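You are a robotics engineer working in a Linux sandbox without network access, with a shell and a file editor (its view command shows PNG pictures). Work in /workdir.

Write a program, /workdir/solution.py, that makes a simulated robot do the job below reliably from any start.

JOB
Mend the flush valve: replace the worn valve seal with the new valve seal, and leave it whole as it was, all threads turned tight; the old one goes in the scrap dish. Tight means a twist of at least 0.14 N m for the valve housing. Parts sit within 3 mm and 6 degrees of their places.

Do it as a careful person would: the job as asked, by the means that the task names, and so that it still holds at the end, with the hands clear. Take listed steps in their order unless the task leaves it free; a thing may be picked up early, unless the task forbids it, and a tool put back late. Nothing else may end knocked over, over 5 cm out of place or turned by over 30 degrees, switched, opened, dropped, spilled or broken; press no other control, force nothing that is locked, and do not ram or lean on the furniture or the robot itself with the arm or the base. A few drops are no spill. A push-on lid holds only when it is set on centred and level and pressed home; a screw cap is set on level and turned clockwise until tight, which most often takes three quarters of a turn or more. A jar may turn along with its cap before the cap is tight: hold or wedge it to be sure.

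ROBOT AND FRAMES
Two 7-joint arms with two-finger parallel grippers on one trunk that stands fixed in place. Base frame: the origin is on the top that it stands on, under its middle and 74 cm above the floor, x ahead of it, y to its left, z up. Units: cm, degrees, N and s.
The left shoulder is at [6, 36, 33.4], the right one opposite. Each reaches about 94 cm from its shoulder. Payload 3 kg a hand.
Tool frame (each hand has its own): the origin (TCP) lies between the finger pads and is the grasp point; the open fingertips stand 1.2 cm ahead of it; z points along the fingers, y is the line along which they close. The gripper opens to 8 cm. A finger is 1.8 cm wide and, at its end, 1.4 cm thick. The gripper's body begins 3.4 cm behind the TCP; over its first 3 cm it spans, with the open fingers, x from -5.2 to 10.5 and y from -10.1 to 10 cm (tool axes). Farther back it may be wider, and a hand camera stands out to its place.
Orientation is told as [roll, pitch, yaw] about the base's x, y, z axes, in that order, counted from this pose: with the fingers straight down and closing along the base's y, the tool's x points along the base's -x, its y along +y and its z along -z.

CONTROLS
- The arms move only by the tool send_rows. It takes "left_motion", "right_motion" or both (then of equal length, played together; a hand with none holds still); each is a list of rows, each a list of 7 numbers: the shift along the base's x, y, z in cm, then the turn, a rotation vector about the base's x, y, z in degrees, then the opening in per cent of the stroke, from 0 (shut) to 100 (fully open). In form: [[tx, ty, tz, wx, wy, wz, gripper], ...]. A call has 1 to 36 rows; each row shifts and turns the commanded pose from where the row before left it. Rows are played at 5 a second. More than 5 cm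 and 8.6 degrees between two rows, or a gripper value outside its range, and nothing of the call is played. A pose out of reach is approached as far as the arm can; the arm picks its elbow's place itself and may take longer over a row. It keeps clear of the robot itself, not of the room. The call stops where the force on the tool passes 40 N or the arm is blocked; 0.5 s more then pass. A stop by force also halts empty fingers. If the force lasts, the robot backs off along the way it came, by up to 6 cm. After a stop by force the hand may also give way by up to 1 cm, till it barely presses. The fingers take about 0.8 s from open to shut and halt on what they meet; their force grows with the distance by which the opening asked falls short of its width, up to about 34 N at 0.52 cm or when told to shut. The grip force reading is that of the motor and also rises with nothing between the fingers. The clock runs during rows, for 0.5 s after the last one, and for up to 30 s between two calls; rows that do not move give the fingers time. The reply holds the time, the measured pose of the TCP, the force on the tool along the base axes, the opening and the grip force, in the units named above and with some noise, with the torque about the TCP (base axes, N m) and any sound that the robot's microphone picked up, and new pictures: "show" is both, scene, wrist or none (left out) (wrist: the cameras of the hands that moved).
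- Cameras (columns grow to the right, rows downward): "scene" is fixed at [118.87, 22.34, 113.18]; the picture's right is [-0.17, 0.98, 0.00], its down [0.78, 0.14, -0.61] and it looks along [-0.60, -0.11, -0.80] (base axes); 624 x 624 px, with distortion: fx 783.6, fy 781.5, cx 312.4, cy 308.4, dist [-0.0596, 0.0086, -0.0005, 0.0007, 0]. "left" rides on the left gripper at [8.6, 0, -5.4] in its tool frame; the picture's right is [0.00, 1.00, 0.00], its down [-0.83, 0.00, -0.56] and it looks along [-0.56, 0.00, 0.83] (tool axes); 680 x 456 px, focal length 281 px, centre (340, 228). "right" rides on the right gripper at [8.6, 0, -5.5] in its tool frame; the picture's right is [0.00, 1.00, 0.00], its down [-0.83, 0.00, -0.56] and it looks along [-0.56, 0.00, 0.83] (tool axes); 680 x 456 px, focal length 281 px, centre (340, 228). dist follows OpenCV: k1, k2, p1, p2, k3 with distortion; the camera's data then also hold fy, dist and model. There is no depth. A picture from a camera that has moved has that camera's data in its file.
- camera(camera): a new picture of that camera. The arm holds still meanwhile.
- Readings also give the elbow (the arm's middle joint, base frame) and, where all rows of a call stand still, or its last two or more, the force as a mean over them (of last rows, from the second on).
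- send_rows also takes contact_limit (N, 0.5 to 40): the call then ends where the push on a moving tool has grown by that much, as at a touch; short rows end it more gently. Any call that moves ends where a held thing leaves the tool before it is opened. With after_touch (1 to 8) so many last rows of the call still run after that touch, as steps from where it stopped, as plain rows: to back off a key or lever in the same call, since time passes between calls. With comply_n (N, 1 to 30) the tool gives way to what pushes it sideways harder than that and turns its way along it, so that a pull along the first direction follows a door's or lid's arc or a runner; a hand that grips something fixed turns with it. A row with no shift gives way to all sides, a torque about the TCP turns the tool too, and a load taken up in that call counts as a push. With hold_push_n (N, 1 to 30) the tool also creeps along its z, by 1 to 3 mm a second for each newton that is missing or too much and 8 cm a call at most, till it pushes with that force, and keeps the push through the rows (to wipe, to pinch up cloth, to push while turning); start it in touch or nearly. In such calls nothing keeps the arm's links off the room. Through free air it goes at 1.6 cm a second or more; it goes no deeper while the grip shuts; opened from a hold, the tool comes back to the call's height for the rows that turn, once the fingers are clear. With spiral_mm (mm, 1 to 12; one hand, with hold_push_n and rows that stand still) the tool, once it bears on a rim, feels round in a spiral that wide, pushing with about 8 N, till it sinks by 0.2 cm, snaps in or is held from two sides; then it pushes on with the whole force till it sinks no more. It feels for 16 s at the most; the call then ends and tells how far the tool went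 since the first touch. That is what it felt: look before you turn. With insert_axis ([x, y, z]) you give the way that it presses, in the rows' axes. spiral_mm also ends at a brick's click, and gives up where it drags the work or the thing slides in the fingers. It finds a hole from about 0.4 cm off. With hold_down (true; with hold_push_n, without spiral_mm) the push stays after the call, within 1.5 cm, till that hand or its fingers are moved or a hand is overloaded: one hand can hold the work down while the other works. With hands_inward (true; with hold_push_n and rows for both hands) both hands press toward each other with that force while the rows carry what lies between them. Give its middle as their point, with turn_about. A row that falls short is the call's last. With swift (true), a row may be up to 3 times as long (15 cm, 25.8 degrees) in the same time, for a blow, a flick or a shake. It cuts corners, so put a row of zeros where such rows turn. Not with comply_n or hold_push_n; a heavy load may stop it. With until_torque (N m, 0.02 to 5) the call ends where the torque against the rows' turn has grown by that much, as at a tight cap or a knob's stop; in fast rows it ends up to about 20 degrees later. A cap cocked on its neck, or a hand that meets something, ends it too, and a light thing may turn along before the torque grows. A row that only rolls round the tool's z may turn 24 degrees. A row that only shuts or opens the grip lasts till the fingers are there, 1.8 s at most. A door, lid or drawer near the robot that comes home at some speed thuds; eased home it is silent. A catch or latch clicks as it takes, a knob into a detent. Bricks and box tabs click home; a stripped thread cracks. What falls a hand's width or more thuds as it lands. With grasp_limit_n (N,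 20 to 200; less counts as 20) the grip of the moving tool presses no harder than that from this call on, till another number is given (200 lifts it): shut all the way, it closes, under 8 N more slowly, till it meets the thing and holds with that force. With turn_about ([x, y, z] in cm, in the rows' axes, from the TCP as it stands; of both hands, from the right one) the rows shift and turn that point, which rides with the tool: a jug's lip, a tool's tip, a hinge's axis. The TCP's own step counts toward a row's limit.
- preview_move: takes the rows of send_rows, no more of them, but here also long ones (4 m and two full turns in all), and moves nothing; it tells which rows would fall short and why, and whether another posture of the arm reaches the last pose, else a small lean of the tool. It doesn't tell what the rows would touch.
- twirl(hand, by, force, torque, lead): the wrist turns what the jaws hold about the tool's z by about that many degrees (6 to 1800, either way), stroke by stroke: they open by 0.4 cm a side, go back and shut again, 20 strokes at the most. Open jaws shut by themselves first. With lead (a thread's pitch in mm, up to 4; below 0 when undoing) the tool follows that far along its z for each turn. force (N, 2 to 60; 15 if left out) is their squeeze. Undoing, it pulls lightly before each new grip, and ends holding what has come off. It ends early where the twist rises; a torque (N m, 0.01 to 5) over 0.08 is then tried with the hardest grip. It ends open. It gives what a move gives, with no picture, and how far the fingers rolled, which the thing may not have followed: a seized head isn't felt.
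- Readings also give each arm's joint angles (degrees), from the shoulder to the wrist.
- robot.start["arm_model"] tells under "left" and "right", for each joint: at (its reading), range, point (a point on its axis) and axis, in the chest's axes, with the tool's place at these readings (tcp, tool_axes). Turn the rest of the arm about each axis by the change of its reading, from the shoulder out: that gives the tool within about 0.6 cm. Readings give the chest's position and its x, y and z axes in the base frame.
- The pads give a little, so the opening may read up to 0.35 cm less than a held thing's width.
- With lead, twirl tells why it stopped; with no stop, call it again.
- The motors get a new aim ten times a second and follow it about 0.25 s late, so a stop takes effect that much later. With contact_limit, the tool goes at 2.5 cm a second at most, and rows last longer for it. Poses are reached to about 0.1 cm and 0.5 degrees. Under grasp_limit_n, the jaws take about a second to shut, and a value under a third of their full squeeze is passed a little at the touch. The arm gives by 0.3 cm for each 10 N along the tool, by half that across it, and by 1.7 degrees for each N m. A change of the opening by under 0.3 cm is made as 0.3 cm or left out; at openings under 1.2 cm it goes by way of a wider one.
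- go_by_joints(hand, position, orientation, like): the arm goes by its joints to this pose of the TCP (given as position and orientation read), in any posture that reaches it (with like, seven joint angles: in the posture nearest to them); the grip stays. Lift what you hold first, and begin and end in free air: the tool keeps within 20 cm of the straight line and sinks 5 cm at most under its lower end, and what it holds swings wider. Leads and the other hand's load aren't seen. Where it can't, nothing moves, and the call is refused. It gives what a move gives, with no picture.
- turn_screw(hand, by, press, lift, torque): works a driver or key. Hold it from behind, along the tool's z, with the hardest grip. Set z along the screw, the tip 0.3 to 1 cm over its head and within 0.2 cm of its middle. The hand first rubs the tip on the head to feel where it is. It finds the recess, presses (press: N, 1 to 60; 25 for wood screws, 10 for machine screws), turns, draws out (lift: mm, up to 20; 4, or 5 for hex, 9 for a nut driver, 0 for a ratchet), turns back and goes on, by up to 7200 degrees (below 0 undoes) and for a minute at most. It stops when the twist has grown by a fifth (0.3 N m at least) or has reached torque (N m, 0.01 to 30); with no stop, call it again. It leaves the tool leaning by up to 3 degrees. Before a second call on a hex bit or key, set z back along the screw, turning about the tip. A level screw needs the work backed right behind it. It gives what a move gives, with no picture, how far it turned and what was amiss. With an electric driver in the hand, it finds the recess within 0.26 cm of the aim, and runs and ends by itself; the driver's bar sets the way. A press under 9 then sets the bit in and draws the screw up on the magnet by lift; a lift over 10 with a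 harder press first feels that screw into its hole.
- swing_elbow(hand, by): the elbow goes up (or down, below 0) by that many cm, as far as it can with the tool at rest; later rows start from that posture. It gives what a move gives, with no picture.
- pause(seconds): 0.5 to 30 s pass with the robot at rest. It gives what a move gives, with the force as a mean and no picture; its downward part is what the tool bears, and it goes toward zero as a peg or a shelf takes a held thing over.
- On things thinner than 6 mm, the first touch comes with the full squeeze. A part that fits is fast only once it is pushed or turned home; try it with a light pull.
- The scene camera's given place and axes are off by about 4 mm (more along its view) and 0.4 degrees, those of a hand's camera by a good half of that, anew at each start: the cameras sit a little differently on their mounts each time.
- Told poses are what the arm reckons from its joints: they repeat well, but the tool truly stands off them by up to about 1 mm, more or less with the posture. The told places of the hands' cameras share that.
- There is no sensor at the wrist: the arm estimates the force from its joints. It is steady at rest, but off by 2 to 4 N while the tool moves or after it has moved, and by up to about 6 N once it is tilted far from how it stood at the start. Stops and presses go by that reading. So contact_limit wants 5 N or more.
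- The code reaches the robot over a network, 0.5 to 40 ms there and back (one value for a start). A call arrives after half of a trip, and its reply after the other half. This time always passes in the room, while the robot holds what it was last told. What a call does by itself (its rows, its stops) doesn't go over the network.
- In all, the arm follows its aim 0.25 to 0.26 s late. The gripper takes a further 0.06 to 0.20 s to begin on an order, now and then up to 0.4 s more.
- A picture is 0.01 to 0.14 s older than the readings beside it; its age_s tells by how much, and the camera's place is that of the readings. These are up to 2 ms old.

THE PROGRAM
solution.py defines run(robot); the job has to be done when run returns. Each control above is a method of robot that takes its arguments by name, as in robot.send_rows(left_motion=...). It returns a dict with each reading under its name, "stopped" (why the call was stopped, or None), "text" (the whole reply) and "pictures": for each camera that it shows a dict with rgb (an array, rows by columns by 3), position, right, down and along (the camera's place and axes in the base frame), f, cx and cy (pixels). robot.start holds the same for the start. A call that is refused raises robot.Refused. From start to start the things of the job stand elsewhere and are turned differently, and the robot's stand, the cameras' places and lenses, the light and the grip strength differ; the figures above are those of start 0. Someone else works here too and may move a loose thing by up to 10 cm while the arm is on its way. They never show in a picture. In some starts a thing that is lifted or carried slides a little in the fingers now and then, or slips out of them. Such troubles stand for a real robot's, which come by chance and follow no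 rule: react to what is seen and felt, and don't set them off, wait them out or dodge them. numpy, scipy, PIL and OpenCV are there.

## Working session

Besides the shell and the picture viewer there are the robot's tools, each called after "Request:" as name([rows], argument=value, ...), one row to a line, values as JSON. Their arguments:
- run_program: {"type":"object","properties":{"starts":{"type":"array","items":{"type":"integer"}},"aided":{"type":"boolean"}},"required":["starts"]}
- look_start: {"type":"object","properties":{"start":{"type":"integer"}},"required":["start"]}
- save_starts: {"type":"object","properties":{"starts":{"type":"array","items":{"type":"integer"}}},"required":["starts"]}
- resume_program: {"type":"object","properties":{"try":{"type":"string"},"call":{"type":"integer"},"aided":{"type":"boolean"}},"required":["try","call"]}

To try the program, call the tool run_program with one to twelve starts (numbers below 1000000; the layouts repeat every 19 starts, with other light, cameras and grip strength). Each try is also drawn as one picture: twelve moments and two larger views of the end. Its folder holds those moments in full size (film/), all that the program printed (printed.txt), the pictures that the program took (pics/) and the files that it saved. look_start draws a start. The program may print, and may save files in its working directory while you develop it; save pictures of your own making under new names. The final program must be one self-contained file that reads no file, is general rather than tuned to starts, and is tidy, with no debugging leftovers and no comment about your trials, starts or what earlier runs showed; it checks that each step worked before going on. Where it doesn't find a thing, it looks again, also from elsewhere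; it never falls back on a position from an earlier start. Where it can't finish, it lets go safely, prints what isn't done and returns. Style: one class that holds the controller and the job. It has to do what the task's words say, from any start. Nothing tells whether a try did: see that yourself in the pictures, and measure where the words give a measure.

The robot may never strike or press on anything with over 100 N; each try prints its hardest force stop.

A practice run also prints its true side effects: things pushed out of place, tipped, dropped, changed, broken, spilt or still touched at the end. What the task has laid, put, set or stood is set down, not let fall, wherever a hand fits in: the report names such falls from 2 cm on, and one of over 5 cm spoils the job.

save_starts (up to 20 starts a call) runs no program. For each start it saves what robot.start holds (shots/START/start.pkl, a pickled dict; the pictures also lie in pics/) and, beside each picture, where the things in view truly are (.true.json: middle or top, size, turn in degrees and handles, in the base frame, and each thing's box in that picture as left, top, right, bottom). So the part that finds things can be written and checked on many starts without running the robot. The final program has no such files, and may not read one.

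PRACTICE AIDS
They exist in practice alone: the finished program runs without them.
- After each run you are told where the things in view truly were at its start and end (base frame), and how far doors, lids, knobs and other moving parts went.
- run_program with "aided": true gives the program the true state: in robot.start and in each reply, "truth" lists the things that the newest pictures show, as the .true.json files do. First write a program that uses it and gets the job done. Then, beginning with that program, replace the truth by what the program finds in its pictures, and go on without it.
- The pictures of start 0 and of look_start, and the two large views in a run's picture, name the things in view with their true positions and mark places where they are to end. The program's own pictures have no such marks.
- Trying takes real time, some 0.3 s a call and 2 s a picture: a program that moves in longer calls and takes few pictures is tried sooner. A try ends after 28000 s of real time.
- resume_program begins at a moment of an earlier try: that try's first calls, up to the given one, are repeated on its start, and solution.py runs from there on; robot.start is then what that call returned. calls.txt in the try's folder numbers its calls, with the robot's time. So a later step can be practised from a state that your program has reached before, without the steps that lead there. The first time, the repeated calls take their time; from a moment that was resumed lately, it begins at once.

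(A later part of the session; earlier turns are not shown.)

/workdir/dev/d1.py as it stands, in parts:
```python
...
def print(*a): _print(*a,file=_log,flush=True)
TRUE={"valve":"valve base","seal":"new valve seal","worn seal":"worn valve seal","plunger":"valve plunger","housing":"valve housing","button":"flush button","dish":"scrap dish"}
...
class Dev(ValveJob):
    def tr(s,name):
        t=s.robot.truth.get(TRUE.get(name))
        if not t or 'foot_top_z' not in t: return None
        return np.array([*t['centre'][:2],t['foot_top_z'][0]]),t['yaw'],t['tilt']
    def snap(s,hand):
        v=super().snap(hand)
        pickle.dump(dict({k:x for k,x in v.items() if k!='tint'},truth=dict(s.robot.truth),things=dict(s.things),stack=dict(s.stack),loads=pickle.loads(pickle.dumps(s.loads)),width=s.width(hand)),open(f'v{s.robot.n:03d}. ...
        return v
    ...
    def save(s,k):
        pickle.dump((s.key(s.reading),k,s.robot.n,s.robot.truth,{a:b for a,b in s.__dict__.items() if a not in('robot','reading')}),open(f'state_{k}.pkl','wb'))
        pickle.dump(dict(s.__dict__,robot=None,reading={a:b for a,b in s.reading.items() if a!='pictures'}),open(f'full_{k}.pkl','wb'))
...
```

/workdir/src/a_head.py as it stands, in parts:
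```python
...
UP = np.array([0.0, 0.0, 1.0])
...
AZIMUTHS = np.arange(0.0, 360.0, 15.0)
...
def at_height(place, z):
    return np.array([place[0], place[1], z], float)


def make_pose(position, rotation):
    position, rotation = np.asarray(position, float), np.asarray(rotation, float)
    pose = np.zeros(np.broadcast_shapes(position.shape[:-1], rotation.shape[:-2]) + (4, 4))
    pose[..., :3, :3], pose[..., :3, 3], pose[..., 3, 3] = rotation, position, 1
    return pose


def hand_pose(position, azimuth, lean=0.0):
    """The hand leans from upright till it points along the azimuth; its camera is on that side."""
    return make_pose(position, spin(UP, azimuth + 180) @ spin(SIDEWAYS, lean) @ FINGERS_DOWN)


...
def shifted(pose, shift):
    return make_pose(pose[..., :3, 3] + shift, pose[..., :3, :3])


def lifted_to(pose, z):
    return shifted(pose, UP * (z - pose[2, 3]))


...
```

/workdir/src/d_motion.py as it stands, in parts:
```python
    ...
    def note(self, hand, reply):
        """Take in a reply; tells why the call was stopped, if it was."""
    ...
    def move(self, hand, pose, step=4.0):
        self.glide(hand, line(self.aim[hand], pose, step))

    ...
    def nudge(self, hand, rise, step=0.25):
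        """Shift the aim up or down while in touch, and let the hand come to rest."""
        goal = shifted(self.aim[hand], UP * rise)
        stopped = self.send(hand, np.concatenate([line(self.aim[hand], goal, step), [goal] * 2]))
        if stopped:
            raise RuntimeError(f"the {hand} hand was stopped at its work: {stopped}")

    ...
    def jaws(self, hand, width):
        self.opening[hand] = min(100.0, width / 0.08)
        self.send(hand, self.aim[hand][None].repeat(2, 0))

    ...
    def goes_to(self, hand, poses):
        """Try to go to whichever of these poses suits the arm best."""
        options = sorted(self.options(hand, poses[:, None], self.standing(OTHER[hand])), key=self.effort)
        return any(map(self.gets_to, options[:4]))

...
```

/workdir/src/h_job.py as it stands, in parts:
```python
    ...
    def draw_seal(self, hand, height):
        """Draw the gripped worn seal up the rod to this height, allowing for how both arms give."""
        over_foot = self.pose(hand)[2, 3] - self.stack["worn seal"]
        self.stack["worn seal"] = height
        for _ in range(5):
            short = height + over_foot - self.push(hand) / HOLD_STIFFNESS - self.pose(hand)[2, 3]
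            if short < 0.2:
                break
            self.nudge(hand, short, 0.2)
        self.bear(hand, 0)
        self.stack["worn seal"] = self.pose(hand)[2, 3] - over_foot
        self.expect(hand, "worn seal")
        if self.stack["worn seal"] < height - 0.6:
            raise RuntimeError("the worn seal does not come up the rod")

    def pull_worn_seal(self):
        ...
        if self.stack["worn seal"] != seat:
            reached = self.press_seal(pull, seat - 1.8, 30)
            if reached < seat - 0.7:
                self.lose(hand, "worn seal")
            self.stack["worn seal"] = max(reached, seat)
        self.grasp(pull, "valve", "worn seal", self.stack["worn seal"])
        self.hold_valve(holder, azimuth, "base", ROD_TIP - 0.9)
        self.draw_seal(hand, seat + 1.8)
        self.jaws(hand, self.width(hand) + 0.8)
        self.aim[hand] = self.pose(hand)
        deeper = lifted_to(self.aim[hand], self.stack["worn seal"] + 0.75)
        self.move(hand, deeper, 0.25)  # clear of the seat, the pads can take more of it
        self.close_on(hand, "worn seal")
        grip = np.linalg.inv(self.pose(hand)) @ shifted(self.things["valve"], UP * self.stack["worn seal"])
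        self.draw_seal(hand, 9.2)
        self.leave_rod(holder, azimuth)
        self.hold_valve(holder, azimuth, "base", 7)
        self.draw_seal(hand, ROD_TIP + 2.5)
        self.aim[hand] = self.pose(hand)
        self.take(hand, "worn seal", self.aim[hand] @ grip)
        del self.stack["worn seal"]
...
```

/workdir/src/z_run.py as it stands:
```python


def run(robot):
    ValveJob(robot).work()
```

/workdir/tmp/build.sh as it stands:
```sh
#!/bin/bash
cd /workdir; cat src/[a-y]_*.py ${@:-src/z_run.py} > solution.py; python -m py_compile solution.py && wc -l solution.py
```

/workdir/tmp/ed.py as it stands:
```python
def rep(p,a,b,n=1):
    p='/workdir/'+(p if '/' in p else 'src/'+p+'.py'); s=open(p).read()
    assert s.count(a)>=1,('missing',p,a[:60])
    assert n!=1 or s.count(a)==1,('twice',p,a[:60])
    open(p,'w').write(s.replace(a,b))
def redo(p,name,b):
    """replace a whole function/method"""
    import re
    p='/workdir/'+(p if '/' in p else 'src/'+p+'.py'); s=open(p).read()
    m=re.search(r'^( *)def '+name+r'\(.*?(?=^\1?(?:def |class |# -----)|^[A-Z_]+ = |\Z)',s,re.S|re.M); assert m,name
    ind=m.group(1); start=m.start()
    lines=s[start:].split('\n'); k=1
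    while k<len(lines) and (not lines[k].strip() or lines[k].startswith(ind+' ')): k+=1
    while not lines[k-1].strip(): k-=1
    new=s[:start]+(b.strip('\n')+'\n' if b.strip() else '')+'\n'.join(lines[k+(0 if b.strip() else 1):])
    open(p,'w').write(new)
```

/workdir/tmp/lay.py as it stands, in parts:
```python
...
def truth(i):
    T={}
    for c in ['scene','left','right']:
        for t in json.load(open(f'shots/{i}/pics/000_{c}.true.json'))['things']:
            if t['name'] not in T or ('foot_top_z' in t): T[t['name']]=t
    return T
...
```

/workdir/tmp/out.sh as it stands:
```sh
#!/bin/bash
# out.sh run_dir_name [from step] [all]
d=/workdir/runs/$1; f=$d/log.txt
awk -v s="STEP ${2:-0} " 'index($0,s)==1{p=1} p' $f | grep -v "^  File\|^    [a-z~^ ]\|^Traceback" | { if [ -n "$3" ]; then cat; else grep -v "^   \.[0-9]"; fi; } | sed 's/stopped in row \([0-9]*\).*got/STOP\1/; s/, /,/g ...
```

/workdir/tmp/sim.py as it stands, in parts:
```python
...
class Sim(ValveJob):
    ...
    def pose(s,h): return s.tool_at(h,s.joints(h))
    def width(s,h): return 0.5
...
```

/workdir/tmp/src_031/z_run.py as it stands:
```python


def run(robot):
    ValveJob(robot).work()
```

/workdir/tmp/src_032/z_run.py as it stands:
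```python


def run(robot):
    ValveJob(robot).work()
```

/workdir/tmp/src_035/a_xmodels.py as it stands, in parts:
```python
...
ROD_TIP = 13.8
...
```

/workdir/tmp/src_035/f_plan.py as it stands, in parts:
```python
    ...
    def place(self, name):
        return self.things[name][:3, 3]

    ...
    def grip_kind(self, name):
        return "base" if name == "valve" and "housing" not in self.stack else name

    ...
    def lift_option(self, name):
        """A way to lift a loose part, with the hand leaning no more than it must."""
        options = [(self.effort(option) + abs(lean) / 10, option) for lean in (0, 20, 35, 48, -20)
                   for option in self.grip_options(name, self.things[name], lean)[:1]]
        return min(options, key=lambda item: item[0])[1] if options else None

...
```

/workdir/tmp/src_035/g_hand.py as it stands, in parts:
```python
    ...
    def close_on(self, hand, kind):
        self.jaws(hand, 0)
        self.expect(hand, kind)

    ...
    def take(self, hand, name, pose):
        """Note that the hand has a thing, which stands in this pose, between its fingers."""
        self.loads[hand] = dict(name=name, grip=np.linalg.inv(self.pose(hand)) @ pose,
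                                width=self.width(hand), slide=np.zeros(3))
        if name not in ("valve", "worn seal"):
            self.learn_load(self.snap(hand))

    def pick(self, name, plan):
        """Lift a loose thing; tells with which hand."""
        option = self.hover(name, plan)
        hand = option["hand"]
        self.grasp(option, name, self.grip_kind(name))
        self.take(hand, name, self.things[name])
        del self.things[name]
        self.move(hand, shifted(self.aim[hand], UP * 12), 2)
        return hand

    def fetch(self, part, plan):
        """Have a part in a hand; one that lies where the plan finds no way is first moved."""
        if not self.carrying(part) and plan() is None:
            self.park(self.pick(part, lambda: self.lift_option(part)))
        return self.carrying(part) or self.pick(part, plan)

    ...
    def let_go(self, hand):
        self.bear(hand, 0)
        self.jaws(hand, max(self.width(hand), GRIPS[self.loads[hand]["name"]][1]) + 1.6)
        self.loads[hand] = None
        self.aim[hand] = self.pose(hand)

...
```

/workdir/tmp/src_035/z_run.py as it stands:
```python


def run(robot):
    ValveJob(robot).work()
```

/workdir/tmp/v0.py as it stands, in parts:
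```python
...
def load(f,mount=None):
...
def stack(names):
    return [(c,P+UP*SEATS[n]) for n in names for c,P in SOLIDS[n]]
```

```bash
cd /workdir && for s in 038_start41:295:345 038_start55:268:300 038_start39:262:300 038_start54:232:262; do IFS=: read d a b <<< "$s"; echo "== $d"; sed -n "${a},${b}p" runs/$d/log.txt | sed 's/, /,/g; s/  */ /g' | cut -c1-190; done
```

```text
== 038_start41
 .280 501s l 6 p[58.83,25.28,3.71] o[0.2,44.7,62.3] f[1.1,2.2,0.6] tz-0.12 w4.35 
 .281 502s l 5 {'contact_limit': 8} p[58.87,25.26,1.91] o[0.5,44.9,62.3] f[-0.4,0.7,6.7] tz-0.05 w4.35 
 .282 504s l 20 {'contact_limit': 5} p[58.89,25.27,1.91] o[0.1,44.8,62.1] f[1.3,0.2,3.0] tz-0.05 w4.35 stopped in row 3 (left hand): the force on the tool changed by as much as was asked; th
 .283 505s l 2 p[58.84,25.29,1.93] o[0.7,45.0,62.5] f[0.3,0.0,2.9] tz-0.04 w5.95 
 .284 507s l 7 p[58.83,25.27,13.91] o[0.7,45.0,62.6] f[2.2,2.1,1.5] tz-0.2 w5.95 
 spot#285 worn seal 2 [59.15 24.89 0.4 ] 39.5 err [ 0.05 -0.11 0. ] yaw 28.0 tilt 0
STEP 6 put the new seal on call 285 t 506.9
 .286 513s l 25 p[17.61,-13.02,13.67] o[-0.2,20.0,-15.1] f[-2.7,1.7,1.1] tz0.0 w5.95 
 spot#287 seal 2 [ 17.56 -12.97 0.4 ] 0.0 err [-0.14 -0.07 0. ] yaw 45.0 tilt 0
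 .288 514s l 2 p[17.62,-13.01,13.67] o[-0.2,20.0,-15.1] f[-2.7,1.6,1.2] tz-0.02 w6.26 
 .289 516s l 6 p[17.67,-12.97,4.86] o[-0.2,20.0,-15.1] f[0.0,1.7,0.9] tz0.14 w6.26 
 spot#290 seal 2 [ 17.53 -12.96 0.4 ] 0.0 err [-0.17 -0.06 0. ] yaw 45.0 tilt 0
 .291 517s l 3 p[17.6,-13.07,3.8] o[0.3,20.0,-15.0] f[-0.4,1.8,-0.5] tz0.13 w6.26 
 .292 519s l 5 {'contact_limit': 8} p[17.68,-12.96,2.37] o[-0.1,20.0,-15.1] f[0.4,1.5,0.9] tz0.09 w6.26 
 .293 520s l 3 {'contact_limit': 7} p[17.65,-13.01,1.88] o[-0.1,20.0,-15.0] f[1.6,2.1,4.5] tz0.07 w6.26 
 .294 521s l 2 p[17.65,-13.01,1.87] o[0.0,19.8,-14.7] f[1.1,2.2,4.0] tz0.16 w3.74 
 learn#295 seal [ 17.48 -13.04 0.4 ] up [-0. -0.] err [-0.12 -0.04 -0. ] yaw 0 46.0 tilt 0
 .296 523s l 7 p[17.61,-12.94,13.8] o[0.0,19.8,-14.6] f[-1.2,1.9,-0.9] tz0.16 w3.74 
 .297 529s l 10 p[37.62,-25.41,13.45] o[0.1,20.2,15.3] f[2.0,2.6,-0.2] tz0.21 w3.74 
 check#298 seal [ 37.5 -25.48 11.88] up [0.01 0. ] err [-0.1 -0.08 -0.12] yaw 30 76.0 tilt 0
 .299 530s l 6 p[37.66,-25.41,4.53] o[0.0,19.8,15.2] f[-0.8,1.7,-0.1] tz0.03 w3.74 
 .300 532s l 5 {'contact_limit': 8} p[37.6,-25.46,2.63] o[0.0,19.8,15.2] f[-0.9,2.0,0.9] tz0.12 w3.74 
 .301 535s l 20 {'contact_limit': 5} p[37.63,-25.45,1.48] o[0.0,19.8,15.2] f[-1.9,1.9,1.6] tz0.05 w3.74 stopped in row 10 (left hand): the force on the tool changed by as much as was asked; 
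 .302 536s l 2 p[37.62,-25.45,1.48] o[0.0,19.8,15.2] f[-2.0,1.3,1.1] tz0.03 w5.64 
 .303 538s l 7 p[37.59,-25.4,13.5] o[0.0,19.8,15.2] f[0.8,1.7,1.0] tz-0.13 w5.64 
 spot#304 seal 2 [ 37.54 -25.53 0. ] 29.9 err [-0.06 -0.13 0. ] yaw 76.0 tilt 0
 .305 540s l 8 p[37.51,-25.56,13.41] o[0.0,-0.3,-15.3] f[-0.1,0.1,1.7] tz0.05 w5.64 
 spot#306 seal 2 [ 37.52 -25.46 0. ] 29.9 err [-0.08 -0.06 0. ] yaw 76.0 tilt 0
 .307 541s l 2 p[37.52,-25.56,13.4] o[0.0,-0.3,-15.2] f[-0.2,0.0,1.7] tz0.06 w6.26 
 .308 543s l 6 p[37.57,-25.44,4.37] o[0.1,0.2,-15.0] f[0.3,1.1,0.7] tz-0.08 w6.26 
 spot#309 seal 2 [ 37.47 -25.43 0. ] 29.9 err [-0.13 -0.03 0. ] yaw 76.0 tilt 0
 .310 544s l 2 p[37.43,-25.44,3.42] o[0.1,0.2,-15.0] f[0.3,0.4,-0.1] tz0.06 w6.26 
 .311 546s l 5 {'contact_limit': 8} p[37.47,-25.49,1.94] o[-0.3,-0.3,-15.0] f[1.4,0.8,0.1] tz0.14 w6.26 
 .312 547s l 3 {'contact_limit': 7} p[37.53,-25.41,1.42] o[0.1,0.2,-15.0] f[0.8,0.1,-0.3] tz0.04 w6.26 
 .313 549s l 2 p[37.53,-25.4,1.42] o[0.1,0.2,-15.0] f[0.8,0.2,-0.1] tz0.03 w3.6 
 learn#314 seal [ 38.03 -25.57 -0. ] up [ 0. -0.] err [-0.17 0.03 -0. ] yaw 30 95.0 tilt 0
 .315 551s l 7 p[37.47,-25.41,13.36] o[0.1,0.3,-15.0] f[-1.4,0.7,1.1] tz0.14 w3.6 
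 .316 553s l 16 p[45.47,-14.84,26.0] o[0.0,-0.1,-12.3] f[-0.3,-0.2,1.2] tz0.21 w0.0 heard: thud,thud stopped in row 8 (left hand): the held thing left the tool; the commanded pose is now the
Setback: the left hand has lost the seal
 .317 554s l 2 p[45.48,-14.83,26.0] o[0.1,-0.1,-12.3] f[0.0,-0.3,1.2] tz0.18 w1.6 
 .318 556s l 9 p[45.5,-14.78,34.04] o[-0.2,33.9,14.9] f[-0.4,2.3,2.1] tz-0.04 w1.6 
 spot#319 seal 23 [ 40.11 -17.6 0. ] 0.0 err [-0.09 -0.2 0. ] yaw 55.0 tilt 180
 .320 560s l 14 p[40.06,-17.64,13.3] o[0.1,-0.1,-60.1] f[1.0,0.7,0.7] tz0.02 w1.6 
 spot#321 seal 2 [ 40.33 -17.64 0. ] 0.0 err [ 0.13 -0.24 0. ] yaw 55.0 tilt 180
 .322 562s l 2 p[40.07,-17.65,13.31] o[0.1,-0.1,-60.1] f[0.9,0.7,0.7] tz0.02 w6.22 
 .323 564s l 6 p[40.36,-17.59,4.38] o[0.0,0.1,-60.0] f[-0.5,0.4,0.5] tz0.02 w6.22 
 spot#324 seal 2 [ 40.34 -17.76 0. ] 0.0 err [ 0.14 -0.36 0. ] yaw 55.0 tilt 180
 .325 564s l 2 p[40.27,-17.8,3.44] o[0.0,0.2,-60.0] f[-0.5,1.0,1.5] tz0.06 w6.22 
 .326 566s l 5 {'contact_limit': 8} p[40.41,-17.81,1.99] o[0.0,0.1,-60.0] f[0.0,2.3,1.8] tz0.03 w6.22 
 .327 567s l 4 {'contact_limit': 7} p[40.32,-17.77,1.39] o[0.0,0.2,-60.0] f[0.0,1.3,1.5] tz-0.07 w6.22 
 .328 569s l 2 p[40.31,-17.73,1.42] o[-0.2,-0.1,-60.0] f[-0.1,1.0,1.3] tz0.05 w3.74 
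== 038_start55
 .251 420s l 9 p[53.55,8.13,14.02] o[-0.3,-0.3,-35.0] f[-6.4,3.3,22.1] tz-0.13 w4.29 
 .252 422s l 7 p[53.42,8.24,14.01] o[-0.3,0.2,-35.0] f[-0.6,0.3,0.4] tz-0.11 w4.29 
 check#253 seal [53.98 7.8 12.31] up [0. 0.] err [ 0.38 -0.3 0.21] yaw 70 107.0 tilt 10
 spot#253 valve 2 [53.5 8.12 0. ] 101.1 err [-0.1 0.02 0. ] yaw 101.0 tilt 0
 .254 424s l 2 p[53.42,8.24,14.0] o[-0.3,0.2,-35.0] f[-0.1,0.3,0.0] tz-0.1 w5.89 
 .255 425s l 5 p[53.42,8.2,18.95] o[-0.2,0.2,-35.0] f[-0.1,-0.4,-1.0] tz-0.18 w5.89 
 spot#256 valve 2 [53.56 8.05 0. ] 101.3 err [-0.04 -0.05 0. ] yaw 101.0 tilt 0
 .258 428s l 7 p[53.52,8.07,24.59] o[0.2,-0.3,-63.8] f[-1.5,0.9,0.4] tz-0.19 w5.89 
 spot#259 valve 2 [53.5 8.22 0. ] 101.3 err [-0.1 0.12 0. ] yaw 101.0 tilt 0
 .260 429s l 2 p[53.52,8.07,24.57] o[0.2,-0.3,-63.8] f[-1.6,0.9,0.4] tz-0.19 w1.49 
 .261 430s l 5 p[53.51,8.2,18.07] o[0.0,0.3,-63.8] f[0.2,1.0,0.2] tz-0.08 w1.49 
 .262 431s l 2 p[53.57,8.3,16.83] o[0.0,0.3,-63.8] f[-0.8,0.0,0.9] tz-0.09 w1.49 
 .263 437s l 26 {'contact_limit': 30} p[53.61,8.18,11.99] o[0.0,-0.6,-63.7] f[0.1,0.0,7.6] tz-0.15 w1.49 
 .264 438s l 4 p[53.57,8.21,11.96] o[-0.1,-0.4,-63.7] f[-0.2,-0.2,0.5] tz-0.12 w1.49 
 .265 440s l 6 p[53.53,8.24,18.98] o[-0.1,-0.4,-63.8] f[-0.3,0.6,-1.3] tz-0.15 w1.49 
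STEP 7 push the seal home with the plunger call 265 t 440.1
 .266 444s l 14 p[58.49,49.49,18.1] o[0.0,0.2,-30.1] f[-0.1,1.0,-0.8] tz-0.11 w1.49 
 spot#267 plunger 2 [58.44 49.53 0. ] 179.8 err [-0.06 -0.07 0. ] yaw 180.0 tilt 0
 .268 445s l 2 p[58.5,49.48,18.1] o[0.0,0.2,-30.1] f[-0.1,1.0,-0.7] tz-0.11 w3.98 
 .269 447s l 6 p[58.41,49.53,9.42] o[0.2,-0.1,-30.2] f[0.6,0.5,1.3] tz-0.12 w3.98 
 spot#270 plunger 2 [58.44 49.55 0. ] 179.8 err [-0.06 -0.05 0. ] yaw 180.0 tilt 0
 .271 448s l 3 p[58.45,49.53,8.41] o[0.2,-0.1,-30.2] f[-0.1,1.1,1.2] tz-0.15 w3.98 
 .272 450s l 5 {'contact_limit': 8} p[58.5,49.61,6.66] o[-0.6,0.1,-30.1] f[-1.6,0.4,0.1] tz0.0 w3.98 
 .273 451s l 3 {'contact_limit': 7} p[58.41,49.58,6.1] o[0.1,-0.1,-30.1] f[-1.4,0.3,0.5] tz-0.01 w3.98 
 .274 452s l 2 p[58.41,49.58,6.09] o[0.1,-0.1,-30.6] f[-1.4,0.0,0.7] tz0.01 w1.68 
 learn#275 plunger [58.43 49.51 0. ] up [-0. -0.] err [-0.07 0.01 0. ] yaw 180 -180.0 tilt 0
 .276 454s l 8 p[58.4,49.52,18.08] o[0.1,-0.1,-30.6] f[-0.9,1.5,-0.2] tz-0.19 w0.0 heard: thud stopped in row 8 (left hand): the held thing left the tool; the commanded pose is now the measu
Setback: the left hand has lost the plunger
 .277 455s l 2 p[58.41,49.52,18.08] o[0.1,-0.1,-30.6] f[-0.9,1.5,-0.1] tz-0.19 w1.6 
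 .278 458s l 10 p[58.37,49.55,34.04] o[0.2,34.1,-59.8] f[-0.3,0.8,1.1] tz-0.18 w1.6 
 spot#279 plunger 23 [58.41 49.05 0. ] 0.0 err [0.01 0.05 0. ] yaw -167.0 tilt 0
 .280 461s l 11 p[58.49,49.06,18.06] o[-0.2,-0.3,-15.0] f[0.3,0.3,0.6] tz-0.01 w1.6 
 spot#281 plunger 2 [58.48 48.91 0. ] 0.0 err [ 0.08 -0.09 0. ] yaw -167.0 tilt 0
== 038_start39
 .239 492s l 3 p[20.26,-15.74,13.75] o[0.0,-0.1,-105.0] f[2.0,0.7,-0.7] tz0.02 w2.31 
 -> [ 59.1 16.3 15.2 130.1 -7.3 34.4 -25.3] True
 spot#240 seal 2 [ 20.07 -15.53 0.4 ] 0.0 err [-0.13 0.07 0. ] yaw 16.0 tilt 0
 .241 493s l 2 p[20.27,-15.74,13.74] o[0.0,-0.1,-105.0] f[1.9,0.7,-0.6] tz0.01 w6.23 
 .242 495s l 6 p[20.01,-15.54,4.81] o[-0.1,0.1,-105.0] f[0.1,0.5,1.2] tz0.0 w6.23 
 spot#243 seal 2 [ 20.13 -15.5 0.4 ] 0.0 err [-0.07 0.1 0. ] yaw 16.0 tilt 0
 .244 496s l 3 p[20.18,-15.51,3.83] o[-0.1,0.1,-105.0] f[-0.3,0.1,0.5] tz0.0 w6.23 
 .245 497s l 5 {'contact_limit': 8} p[20.19,-15.51,2.39] o[-0.1,0.1,-105.0] f[0.7,0.9,0.4] tz0.22 w6.23 
 .246 499s l 4 {'contact_limit': 7} p[20.1,-15.53,1.72] o[0.4,0.1,-105.0] f[1.3,-0.2,0.1] tz0.15 w6.23 
 .247 500s l 2 p[20.1,-15.53,1.72] o[0.4,0.0,-105.0] f[1.2,-0.3,0.2] tz0.17 w3.67 
 learn#248 seal [ 20.02 -15.49 0.4 ] up [ 0. -0.] err [-0.08 0.11 0. ] yaw 0 15.0 tilt 0
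 .249 502s l 7 p[20.05,-15.5,13.76] o[0.4,0.0,-105.0] f[1.3,1.8,-1.4] tz-0.18 w3.67 
 POSTURE left [ 58. 15.9 16.4 130.8 -8.6 34.1 -24.1] -> [-34. -19. 88. 142. 29. 43. -17.]
 .250 504s l 3 p[20.08,-15.51,17.78] o[0.4,0.0,-105.0] f[1.1,0.8,-1.7] tz0.05 w3.67 
 .251 506s l 0 {'like': [22,-10,35,123,9,63,-22]} p[32.85,-8.48,37.51] o[-1.2,-4.1,-73.9] f[1.4,0.9,-1.6] tz0.02 w3.67 
 .252 508s l 0 {'like': [-13,-32,51,115,24,86,-17]} p[34.33,-0.95,47.45] o[0.3,0.2,-49.1] f[0.5,0.2,-1.9] tz-0.1 w3.67 
 .253 510s l 9 p[34.36,-0.94,19.31] o[0.4,-0.1,-49.1] f[0.8,0.1,-1.0] tz0.13 w3.67 
 -> [-34.1 -20.1 88.1 141.8 29.7 42.9 -18. ] True
 check#254 seal [34.31 -0.92 17.99] up [-0. 0.] err [-0.09 0.08 -0.01] yaw 56 71.0 tilt 0
 spot#254 valve 2 [34.1 -1.04 0. ] 26.8 err [-0.1 -0.04 0. ] yaw 27.0 tilt 0
 .255 512s l 7 p[34.77,-0.58,16.56] o[0.4,-0.1,-49.1] f[1.5,-0.2,-0.6] tz0.16 w3.67 
 .256 513s l 3 p[34.81,-0.48,15.92] o[0.4,-0.1,-49.1] f[0.9,0.8,0.5] tz0.16 w3.67 
 .257 514s l 2 p[34.69,-0.49,15.52] o[0.4,-0.1,-49.1] f[1.4,0.3,0.7] tz0.12 w3.67 
 .258 516s l 9 {'contact_limit': 6} p[34.74,-0.56,15.11] o[0.4,-0.1,-49.1] f[1.4,0.3,-0.4] tz0.04 w3.6 stopped in row 6 (left hand): the force on the tool changed by as much as was asked; th
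 .259 517s l 3 p[34.75,-0.57,15.12] o[0.4,-0.1,-49.1] f[1.5,0.3,-0.4] tz0.02 w3.6 
 .260 518s l 2 p[34.69,-0.56,16.08] o[0.4,-0.1,-49.1] f[1.7,1.1,-1.2] tz-0.12 w3.6 
 check#261 seal [34.38 -0.22 14.77] up [-0. 0.] err [-0.12 0.08 0.07] yaw 56 58.0 tilt 1
 spot#261 valve 2 [34.14 -1.07 0. ] 26.8 err [-0.06 -0.07 0. ] yaw 27.0 tilt 0
Setback: the seal has slid in the fingers
 .262 519s l 4 p[34.67,-0.56,20.42] o[0.4,0.0,-49.1] f[0.8,-0.8,-2.4] tz-0.12 w3.6 
 .263 525s l 11 p[56.93,2.55,13.23] o[0.3,0.0,-104.9] f[1.0,0.0,-0.5] tz-0.05 w3.6 
 check#264 seal [57. 2.98 11.92] up [ 0. -0.] err [-0.1 0.08 0.02] yaw 0 2.0 tilt 1
 .265 527s l 6 p[56.96,2.58,4.33] o[0.7,-0.1,-104.9] f[0.3,0.4,-0.2] tz0.1 w3.6 
 .266 528s l 5 {'contact_limit': 8} p[56.83,2.53,2.3] o[0.2,0.1,-104.9] f[0.5,0.3,0.0] tz0.21 w3.6 
 .267 531s l 20 {'contact_limit': 5} p[56.88,2.56,1.34] o[0.2,0.0,-104.9] f[1.2,0.1,0.4] tz0.1 w3.6 stopped in row 9 (left hand): the force on the tool changed by as much as was asked; the c
 .268 532s l 2 p[56.88,2.56,1.34] o[0.2,0.0,-104.9] f[1.1,-0.1,0.1] tz0.11 w5.6 
 .269 534s l 7 p[56.84,2.56,13.29] o[0.2,0.0,-104.9] f[1.7,-0.4,-0.7] tz-0.01 w5.6 
 spot#270 seal 2 [56.88 3.03 0. ] 0.1 err [-0.12 0.13 0. ] yaw 2.0 tilt 0
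 .271 541s l 30 p[24.98,65.95,46.02] o[0.0,0.1,75.0] f[1.5,-0.1,-1.4] tz-0.1 w5.6 
== 038_start54
 .219 376s r 2 p[39.51,-35.27,13.75] o[-0.2,-0.1,-0.1] f[0.6,1.4,1.3] tz0.18 w6.23 
 .220 377s r 6 p[39.6,-35.2,4.78] o[-0.2,-0.1,-0.1] f[1.0,-0.7,0.4] tz0.21 w6.23 
 spot#221 seal 2 [ 39.55 -35.2 0.4 ] 0.0 err [-0.05 -0. 0. ] yaw 62.0 tilt 0
 .222 378s r 2 p[39.55,-35.25,3.79] o[0.2,0.3,-0.1] f[0.7,0.5,-0.3] tz0.32 w6.23 
 .223 380s r 5 {'contact_limit': 8} p[39.56,-35.2,2.45] o[0.2,0.3,0.4] f[0.6,1.9,0.8] tz0.32 w6.23 
 .224 381s r 4 {'contact_limit': 7} p[39.54,-35.21,1.73] o[0.2,-0.4,-0.1] f[-0.4,1.8,0.6] tz0.37 w6.23 
 .225 383s r 2 p[39.54,-35.21,1.72] o[0.2,-0.4,-0.1] f[-0.5,1.8,0.7] tz0.36 w3.61 
 learn#226 seal [ 39.55 -35.27 0.4 ] up [0. 0.] err [-0.05 -0.07 -0. ] yaw 0 62.0 tilt 0
 .227 385s r 7 p[39.56,-35.22,13.74] o[-0.2,-0.2,-0.2] f[0.5,0.9,-0.7] tz-0.1 w3.61 
 .228 388s r 10 p[49.71,-15.42,19.29] o[0.3,-0.8,48.6] f[-0.1,0.6,-1.9] tz0.2 w3.61 
 check#229 seal [ 49.67 -15.44 18.03] up [-0. -0.01] err [-0.03 -0.04 0.13] yaw 49 111.0 tilt 0
 spot#229 valve 2 [ 49.77 -15.31 0. ] 48.7 err [ 0.07 -0.01 0. ] yaw 49.0 tilt 0
 .230 390s r 7 p[49.2,-14.75,16.5] o[0.3,-0.3,48.6] f[-0.8,2.5,0.6] tz0.42 w3.61 
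 .231 391s r 3 p[49.2,-14.75,15.9] o[0.3,-0.3,48.6] f[-0.9,1.8,1.6] tz0.37 w3.61 
 .232 392s r 2 p[49.21,-14.76,15.44] o[0.3,-0.3,48.6] f[-1.6,0.8,1.9] tz0.31 w3.54 
 .233 393s r 8 {'contact_limit': 6} p[49.29,-14.7,15.12] o[0.3,-0.3,48.6] f[-1.9,1.0,1.9] tz0.33 w3.54 stopped in row 4 (right hand): the force on the tool changed by as much as was asked; t
 .234 394s r 3 p[49.25,-14.78,15.13] o[0.3,-0.3,48.6] f[-1.5,1.1,1.5] tz0.25 w3.54 
 .235 395s r 2 p[49.21,-14.77,16.1] o[0.3,-0.3,48.6] f[-0.9,0.9,0.7] tz-0.04 w3.54 
 check#236 seal [ 49. -15.04 14.86] up [0. 0.] err [-0.1 -0.04 0.16] yaw 49 121.0 tilt 2
 spot#236 valve 2 [ 49.8 -15.29 0. ] 48.7 err [0.1 0.01 0. ] yaw 49.0 tilt 0
Setback: the seal has slid in the fingers
 .237 396s r 4 p[49.24,-14.73,20.27] o[0.3,-0.2,48.6] f[0.5,0.6,-0.1] tz0.09 w3.54 
 .238 402s r 13 p[60.3,-32.8,13.19] o[-0.1,-0.3,30.1] f[-0.1,1.2,-0.8] tz0.33 w3.54 
 check#239 seal [ 60.07 -33. 11.96] up [-0. 0.01] err [-0.03 -0.1 0.16] yaw 30 102.0 tilt 1
 .240 404s r 6 p[60.22,-32.8,4.26] o[0.1,-0.7,30.1] f[-0.3,1.7,-0.3] tz0.22 w3.54 
 .241 405s r 5 {'contact_limit': 8} p[60.25,-32.81,2.26] o[0.1,-0.7,30.1] f[-0.7,-0.1,0.4] tz0.24 w3.54 
 .242 407s r 20 {'contact_limit': 5} p[60.31,-32.82,1.33] o[0.1,-0.7,30.1] f[0.2,1.3,1.1] tz0.26 w3.54 stopped in row 8 (right hand): the force on the tool changed by as much as was asked; t
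 .243 409s r 2 p[60.31,-32.83,1.32] o[0.5,-0.6,30.1] f[0.0,1.7,0.3] tz0.21 w5.63 
 .244 410s r 7 p[60.2,-32.8,13.35] o[0.3,-0.3,30.1] f[0.6,-0.6,-0.5] tz0.04 w5.63 
 spot#245 seal 2 [ 60.04 -33.03 0. ] 30.2 err [-0.06 -0.03 0. ] yaw 102.0 tilt 0
 .246 412s r 4 p[60.12,-33.05,13.35] o[0.3,-0.3,30.1] f[0.0,-1.3,-0.4] tz0.07 w5.63 
```

```bash
cd /workdir && W=170 tmp/out.sh 038_start41 4 all | sed -n 1,60p
```

```text
STEP 4 pull the worn seal off call 180 t 295.8
 POSTURE right [ 34.3 44.9 0.1 73.8 -0.2 61.8 -40.6] -> [-39. 41. 49. 119. 63. 72. 39.]
 .181 298s r 6 p[67.47,5.97,36.24] o[0.2,0.4,75.1] f[1.9,0.1,1.3] tz-0.03 w3.33 
 .182 300s r 0 {'like': [-10,27,32,86,38,87,8]} p[61.86,-4.53,39.25] o[50.5,23.5,15.8] f[2.1,0.8,-0.3] tz0.18 w3.33 
 .183 302s r 0 {'like': [-55,13,64,117,77,89,58]} p[55.76,-9.9,44.93] o[-129.6,89.9,155.4] f[-0.2,3.3,-0.4] tz0.01 w3.33 
 .184 304s r 7 p[55.79,-9.96,21.96] o[153.1,90.0,78.3] f[1.0,1.4,0.6] tz0.23 w3.33 
 -> [-37.6 40.9 47.9 118.5 63. 73.3 38.7] True
 spot#185 valve 2 [52.58 1.99 0. ] 82.2 err [-0.12 0.39 0. ] yaw 82.0 tilt 0
 .186 310s l 28 p[52.46,2.2,22.4] o[0.2,44.8,105.3] f[2.2,-0.2,1.2] tz-0.23 w5.68 
 spot#187 valve 2 [52.79 1.52 0. ] 82.4 err [ 0.09 -0.08 0. ] yaw 82.0 tilt 0
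 .188 312s l 2 p[52.47,2.22,22.4] o[0.2,44.8,105.2] f[2.2,-0.2,1.2] tz-0.2 w6.19 
 .189 313s l 4 p[52.79,1.71,16.7] o[-0.5,45.0,104.7] f[-0.2,-0.9,2.1] tz-0.06 w6.19 
 spot#190 valve 2 [52.77 1.53 0. ] 82.5 err [ 0.07 -0.07 0. ] yaw 82.0 tilt 0
 .191 314s l 2 p[52.68,1.77,15.82] o[0.4,45.2,105.4] f[0.5,-1.4,2.5] tz-0.18 w6.19 
 .192 319s l 24 {'contact_limit': 8} p[52.72,1.79,5.48] o[0.1,44.8,104.6] f[2.3,-1.4,3.2] tz-0.22 w6.19 
 .193 320s l 3 {'contact_limit': 7} p[52.68,1.69,4.96] o[-0.2,45.4,104.8] f[1.7,0.1,2.2] tz-0.2 w6.19 
 .194 322s l 2 p[52.7,1.69,4.97] o[-0.3,45.3,104.7] f[0.9,-0.3,1.3] tz-0.19 w4.42 
 .195 323s r 2 p[55.79,-9.99,21.97] o[160.9,90.0,86.0] f[0.8,2.1,1.2] tz0.25 w2.72 
 .196 325s r 6 p[55.87,-10.12,12.93] o[-23.1,89.8,-98.4] f[1.9,2.4,-1.1] tz0.44 w2.72 
 .197 326s r 5 p[54.01,-3.19,12.88] o[165.2,89.7,90.1] f[1.3,1.4,0.9] tz0.18 w2.72 
 .198 329s r 11 {'contact_limit': 8} p[52.96,1.09,12.9] o[-26.7,90.0,-101.8] f[2.8,1.7,0.6] tz0.17 w2.72 
 .199 330s r 2 p[52.92,1.1,12.93] o[-78.7,90.0,-153.2] f[0.0,1.2,1.9] tz0.22 w0.75 
 .200 333s l 12 p[52.74,1.63,6.59] o[-0.2,45.5,104.8] f[2.6,-0.3,-10.9] tz-0.27 w3.57 
 .201 335s l 6 p[52.78,1.59,7.21] o[-0.1,45.5,104.8] f[3.0,-1.5,-11.8] tz-0.32 w3.57 
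 .202 336s l 5 p[52.77,1.57,6.91] o[-0.4,45.6,104.6] f[2.6,-2.8,3.7] tz-0.26 w3.57 
 .203 338s l 2 p[52.69,1.67,6.7] o[0.0,45.0,104.9] f[0.7,-1.3,1.5] tz-0.23 w4.39 
 .204 339s l 4 p[52.7,1.67,6.37] o[-0.4,45.1,104.6] f[-1.9,0.3,7.7] tz-0.18 w4.35 
 .205 340s l 2 p[52.7,1.63,6.41] o[-0.5,45.4,104.6] f[-2.1,-1.5,8.4] tz-0.16 w4.05 
 .206 345s l 22 p[52.73,1.68,9.9] o[0.0,45.2,105.0] f[0.4,-1.9,-8.1] tz-0.2 w3.94 
 .207 347s l 7 p[52.71,1.7,10.74] o[0.0,45.2,105.0] f[1.4,-1.4,-9.7] tz-0.28 w3.94 
 .208 349s l 6 p[52.74,1.64,10.47] o[-0.2,45.4,104.8] f[1.3,-1.9,6.6] tz-0.22 w3.94 
 .209 350s r 2 p[52.94,1.18,12.91] o[71.0,89.6,-3.6] f[1.3,1.0,1.2] tz0.13 w1.63 
 .210 352s r 9 p[55.81,-10.03,12.9] o[72.8,89.6,-1.8] f[-0.5,3.7,-1.0] tz0.12 w1.63 
 .211 354s r 2 p[55.81,-10.02,12.9] o[73.2,89.6,-1.4] f[-0.6,3.7,-1.0] tz0.11 w2.75 
 .212 355s r 4 p[55.85,-9.97,6.97] o[166.4,90.0,91.4] f[0.3,2.2,0.4] tz0.22 w2.75 
 .213 356s r 5 p[54.05,-3.25,6.99] o[-178.0,90.0,107.3] f[1.4,1.9,-0.7] tz0.29 w2.75 
 .214 359s r 12 {'contact_limit': 8} p[52.87,1.14,6.99] o[-66.5,90.0,-142.2] f[1.2,1.5,1.0] tz0.1 w2.75 
 .215 361s r 2 p[52.93,1.12,7.01] o[-2.2,90.0,-78.0] f[4.1,1.8,1.5] tz0.16 w0.75 
 .216 368s l 36 p[52.65,1.74,17.14] o[-0.1,45.2,105.0] f[2.5,0.1,0.2] tz-0.32 w3.94 
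 .217 369s l 1 p[52.66,1.74,17.13] o[0.0,45.2,105.0] f[2.6,0.1,0.3] tz-0.32 w3.94 
 .218 371s l 5 p[52.65,1.73,17.63] o[0.0,45.2,105.0] f[3.4,1.4,0.2] tz-0.36 w3.94 
 .219 372s l 4 p[52.62,1.72,17.27] o[0.0,45.2,105.0] f[3.3,1.7,1.2] tz-0.34 w3.94 
 .220 373s l 4 p[52.65,1.72,17.0] o[-0.1,45.2,105.0] f[3.5,1.8,1.7] tz-0.44 w3.94 
 .221 375s l 4 p[52.67,1.73,16.7] o[0.0,45.2,105.0] f[3.2,1.2,1.0] tz-0.4 w3.94 
Setback: the worn seal does not come up the rod
 .222 376s r 2 p[52.86,1.13,6.99] o[-22.4,89.8,-98.0] f[0.6,2.1,0.1] tz0.19 w2.35 
 .223 378s r 9 p[55.68,-10.09,7.05] o[-24.0,89.8,-99.6] f[0.9,1.3,0.7] tz0.06 w2.35 
 .224 381s r 9 p[55.7,-10.04,18.87] o[-24.0,89.8,-99.6] f[0.7,1.7,-0.3] tz-0.06 w2.35 
 .225 382s l 4 p[52.69,1.74,16.36] o[-0.1,45.2,105.0] f[3.5,0.6,0.7] tz-0.34 w3.94 
 .226 383s l 4 p[52.66,1.66,15.75] o[0.0,45.2,105.0] f[2.5,0.4,0.8] tz-0.32 w3.94 
 .227 385s l 4 p[52.75,1.71,15.48] o[-0.1,45.2,105.0] f[2.8,1.3,1.2] tz-0.39 w3.94 
 .228 386s l 2 p[52.75,1.71,15.47] o[-0.1,45.2,105.0] f[2.7,1.4,1.6] tz-0.38 w7.99 
 .229 387s l 4 p[52.7,1.72,18.66] o[0.0,45.2,105.0] f[1.1,-0.1,1.5] tz-0.09 w7.99 
 .230 394s l 29 p[25.01,65.97,46.02] o[-0.2,0.1,75.1] f[0.7,-0.4,0.7] tz0.09 w7.99 
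 .231 396s r 4 p[55.92,-10.06,22.04] o[-126.6,89.7,158.4] f[1.4,1.8,2.3] tz0.12 w2.35 
 spot#232 valve 2 [52.65 2.12 0. ] 81.7 err [-0.05 0.32 0. ] yaw 82.0 tilt 0
 .233 402s l 28 p[52.54,2.34,22.48] o[0.3,44.9,105.3] f[0.8,0.8,2.1] tz-0.03 w7.99 
 spot#234 valve 2 [52.82 1.67 0. ] 82.4 err [ 0.12 -0.13 0. ] yaw 82.0 tilt 0
 .235 404s l 2 p[52.55,2.36,22.48] o[0.3,44.9,105.3] f[0.8,0.8,2.2] tz-0.03 w1.53 
 .236 405s l 4 p[52.8,1.85,18.4] o[-0.3,45.0,104.8] f[1.5,-0.9,2.6] tz-0.11 w1.53 
```

```bash
cd /workdir && python - <<'EOF'
import sys; sys.path.insert(0,'tmp')
from ed import *
rep('h_job','''        self.jaws(hand, self.width(hand) + 0.8)
        self.aim[hand] = self.pose(hand)
        deeper = lifted_to(self.aim[hand], self.stack["worn seal"] + 0.75)
        self.move(hand, deeper, 0.25)  # clear of the seat, the pads can take more of it
''','''        self.jaws(hand, 5.3)
        self.aim[hand] = self.pose(hand)  # clear of the seat, the pads can take more of the seal
        self.nudge(hand, self.stack["worn seal"] + 0.75 - self.aim[hand][2, 3])
''')
rep('h_job','''        if self.stack["worn seal"] < height - 0.6:''','''        if self.stack["worn seal"] < min(height - 0.8, ROD_TIP):''')
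rep('g_hand','''        self.take(hand, name, self.things[name])
        del self.things[name]
''','''        self.take(hand, name, self.things[name])
        seen = self.pose(hand) @ self.loads[hand]["grip"]
        rolled = (seen - self.things[name])[:3, 3]
        if np.linalg.norm(rolled) > 0.3:  # it has rolled off the middle of the pads as they shut
            self.let_go(hand)
            self.move(hand, shifted(self.aim[hand], rolled), 0.3)
            self.close_on(hand, self.grip_kind(name))
            self.take(hand, name, seen)
        del self.things[name]
''')
EOF
grep -h "learn#" runs/038*/log.txt | awk '{print $2}' | sort | uniq -c; cat tmp/lay.py | head -20; python - <<'EOF'
import json,glob
f=sorted(glob.glob('/workdir/shots/0/pics/*scene.true.json'))[0]
for t in json.load(open(f))['things'] if isinstance(json.load(open(f)),dict) else json.load(open(f)): print(t)
EOF
```

```text
     22 button
     21 housing
     22 plunger
     17 seal
import pickle,json,numpy as np,sys
def truth(i):
    T={}
    for c in ['scene','left','right']:
        for t in json.load(open(f'shots/{i}/pics/000_{c}.true.json'))['things']:
            if t['name'] not in T or ('foot_top_z' in t): T[t['name']]=t
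    return T
if __name__=='__main__':
  for i in range(19):
    s=pickle.load(open(f'shots/{i}/start.pkl','rb'))
    T=truth(i)
    print(i,'L',s['left_position'],s['left_orientation'],'R',s['right_position'],s['right_orientation'],'cam',s['pictures']['scene']['position'], s['arm_model']['left']['point'][0], s['chest position'], s['pictures']['left']['f'],s['pictures']['left']['rgb'].shape)
    for k,t in T.items():
        if k in('valve housing','flush button'): continue
        print('    ',k,{a:b for a,b in t.items() if a not in('name','box','tilt')})
{'name': 'valve base', 'centre': [41.4, 8.8, 6.9], 'size': [11.6, 8.4, 13.8], 'yaw': 59.0, 'tilt': 0, 'foot_top_z': [0.0, 13.8], 'box': [278, 311, 353, 369]}
{'name': 'new valve seal', 'centre': [14.2, -9.2, 1.1], 'size': [4.6, 4.4, 1.4], 'yaw': 34.0, 'tilt': 0, 'foot_top_z': [0.4, 1.8], 'box': [237, 202, 260, 222]}
{'name': 'valve housing', 'centre': [41.4, 8.8, 7.3], 'size': [5.7, 5.7, 10.2], 'yaw': 59.0, 'tilt': 0, 'foot_top_z': [2.2, 12.4], 'box': [297, 289, 333, 345]}
{'name': 'flush button', 'centre': [41.4, 8.8, 13.4], 'size': [4.2, 4.2, 1.9], 'yaw': 59.0, 'tilt': 0, 'foot_top_z': [12.4, 14.3], 'box': [302, 278, 328, 305]}
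{'name': 'scrap dish', 'top': [53.3, 24.7, 0.4], 'size': [10.0, 10.0], 'yaw': -98.0}
{'name': 'scrap dish', 'centre': [53.3, 24.7, 1.1], 'size': [11.0, 11.0, 2.2], 'yaw': 82.0, 'tilt': 0, 'foot_top_z': [0.0, 2.2], 'box': [360, 369, 439, 444]}
{'name': 'valve leaflet', 'centre': [24.3, 25.3, 13.3], 'size': [42.0, 19.3, 26.5], 'yaw': 50.0, 'tilt': 0, 'foot_top_z': [0.0, 26.5], 'box': [306, 94, 539, 376]}
```

```bash
cd /workdir && grep -h "^STEP [67]" runs/038_start{54,45,44,48}/log.txt; cat > dev/x1.py <<'EOF'
def main(j):
    for name in ('housing','plunger','button','seal'):
        hand=j.pick(name,lambda: j.lift_option(name))
        a=j.aim[hand]; away=a[:3,3]-j.place('valve'); away[2]=0; away/=np.linalg.norm(away); side=np.cross(UP,away)
        j.move(hand,shifted(a,UP*6-side*8))
        j.loads[hand]=None
        rows=[[*(side*3),0,0,0,0]]*2+[[*(side*3),0,0,0,100]]*4
        j.opening[hand]=100; j.note(hand,j.robot.send_rows(**{hand+'_motion':np.round(rows,3).tolist()})); j.aim[hand]=j.pose(hand)
        j.robot.pause(seconds=2)
        j.robot.camera(camera='scene'); t=j.tr(name); print('DROPPED',name,a[:3,3],t,j.robot.truth.get('valve float'))
        j.things[name]=make_pose(at_height(t[0],0),np.eye(3))
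        for z,lean in ((34,34),(16,0)):
            if j.goes_to(hand,hand_pose(at_height(t[0],z),AZIMUTHS,lean)): j.snap(hand); print('  view',j.robot.n,j.robot.truth[TRUE[name]])
    j.save(20)
EOF
tmp/build.sh dev/d1.py dev/x1.py
```

```text
STEP 6 put the new seal on call 215 t 365.3
STEP 7 push the seal home with the plunger call 298 t 478.2
STEP 6 put the new seal on call 218 t 391.5
STEP 7 push the seal home with the plunger call 276 t 477.3
STEP 6 put the new seal on call 211 t 364.8
STEP 7 push the seal home with the plunger call 269 t 457.9
STEP 6 put the new seal on call 213 t 384.6
STEP 7 push the seal home with the plunger call 271 t 471.1
1821 solution.py
```

Request:
resume_program(try="038_start54", call=215, aided=true)

```text
start 54: the program ran to its end; ended at 477 s after 90 calls; force stops 1, the hardest at 40 N; side effects: none; picture: runs/044_start54/film.png
truly, at the start (base frame, cm): valve base middle [49.8, -15.3, 6.9], turned 46.0 degrees; new valve seal middle [39.6, -35.2, 1.1], turned 62.0 degrees; valve housing middle [49.8, -15.3, 7.3], turned 46.0 degrees; flush button middle [49.8, -15.3, 13.4], turned 46.0 degrees; scrap dish top [46.8, 24.8, 0.4], turned -105.0 degrees; spares tray middle [39.6, -35.2, 0.6], turned 62.0 degrees; scrap dish middle [46.8, 24.8, 1.1], turned 75.0 degrees
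truly, at the end (base frame, cm): valve base middle [49.7, -15.3, 6.9], turned 49.0 degrees; new valve seal middle [40.1, -35.6, 1.1], turned 67.0 degrees; valve plunger middle [62.8, -6.6, 3.2], turned 34.0 degrees; valve float middle [62.8, -6.6, 1.8], turned 22.0 degrees; valve housing middle [55.9, 41.2, 2.9], turned -168.0 degrees; flush button middle [55.5, 0.3, 2.1], turned -4.0 degrees; worn valve seal middle [47.3, 25.6, 1.1], turned 19.0 degrees; scrap dish top [46.9, 24.8, 0.4], turned -105.0 degrees; spares tray middle [39.7, -35.1, 0.6], turned 62.0 degrees; yellow t-shirt middle [24.0, -59.9, 4.2], its own corners (two of the hem, then the upper outer ends) [[24.1, -67.3, 0.5], [22.7, -60.0, 0.5], [33.4, -54.6, 0.5], [15.6, -64.9, 0.5]], the middle of its top edge [25.0, -52.0, 1.1], 19% lying open; small washing basket middle [24.0, -60.0, 4.3], turned 0.0 degrees; valve leaflet middle [22.7, 5.3, 13.3], turned 97.0 degrees
```

Request:
resume_program(try="038_start44", call=218, aided=true)

```text
start 44: the program crashed; ended at 542 s after 112 calls; force stops 0; side effects: none; picture: runs/045_start44/film.png
truly, at the start (base frame, cm): valve base middle [42.7, -4.4, 6.9], turned 73.0 degrees; new valve seal middle [16.9, -14.5, 1.1], turned 31.0 degrees; valve housing middle [42.7, -4.4, 7.3], turned 73.0 degrees; flush button middle [42.7, -4.4, 13.4], turned 73.0 degrees; scrap dish top [65.3, 27.8, 0.4], turned -136.0 degrees; scrap dish middle [65.3, 27.8, 1.1], turned 44.0 degrees; valve leaflet middle [32.5, 30.0, 13.3], turned 59.0 degrees
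truly, at the end (base frame, cm): valve base middle [42.1, 2.0, 6.9], turned 72.0 degrees; new valve seal middle [16.9, -14.5, 1.1], turned 31.0 degrees; valve plunger middle [59.3, -2.0, 3.2], turned 65.0 degrees; valve float middle [59.3, -2.0, 1.8], turned 61.0 degrees; valve housing middle [36.4, -18.2, 2.9], turned 172.0 degrees; flush button middle [58.6, 6.8, 1.0], turned 109.0 degrees; worn valve seal middle [65.7, 26.9, 1.1], turned -77.0 degrees; scrap dish top [65.2, 27.6, 0.4], turned -136.0 degrees
Traceback (most recent call last):
  File "solution.py", line 1798, in run
    if 'main' in globals(): return main(j)
                                   ~~~~^^^
  File "solution.py", line 1810, in main
    hand=j.pick(name,lambda: j.lift_option(name))
  File "solution.py", line 1139, in pick
    option = self.hover(name, plan)
  File "solution.py", line 1097, in hover
    raise RuntimeError(f"no hand gets to work at the {name}")
RuntimeError: no hand gets to work at the seal
```

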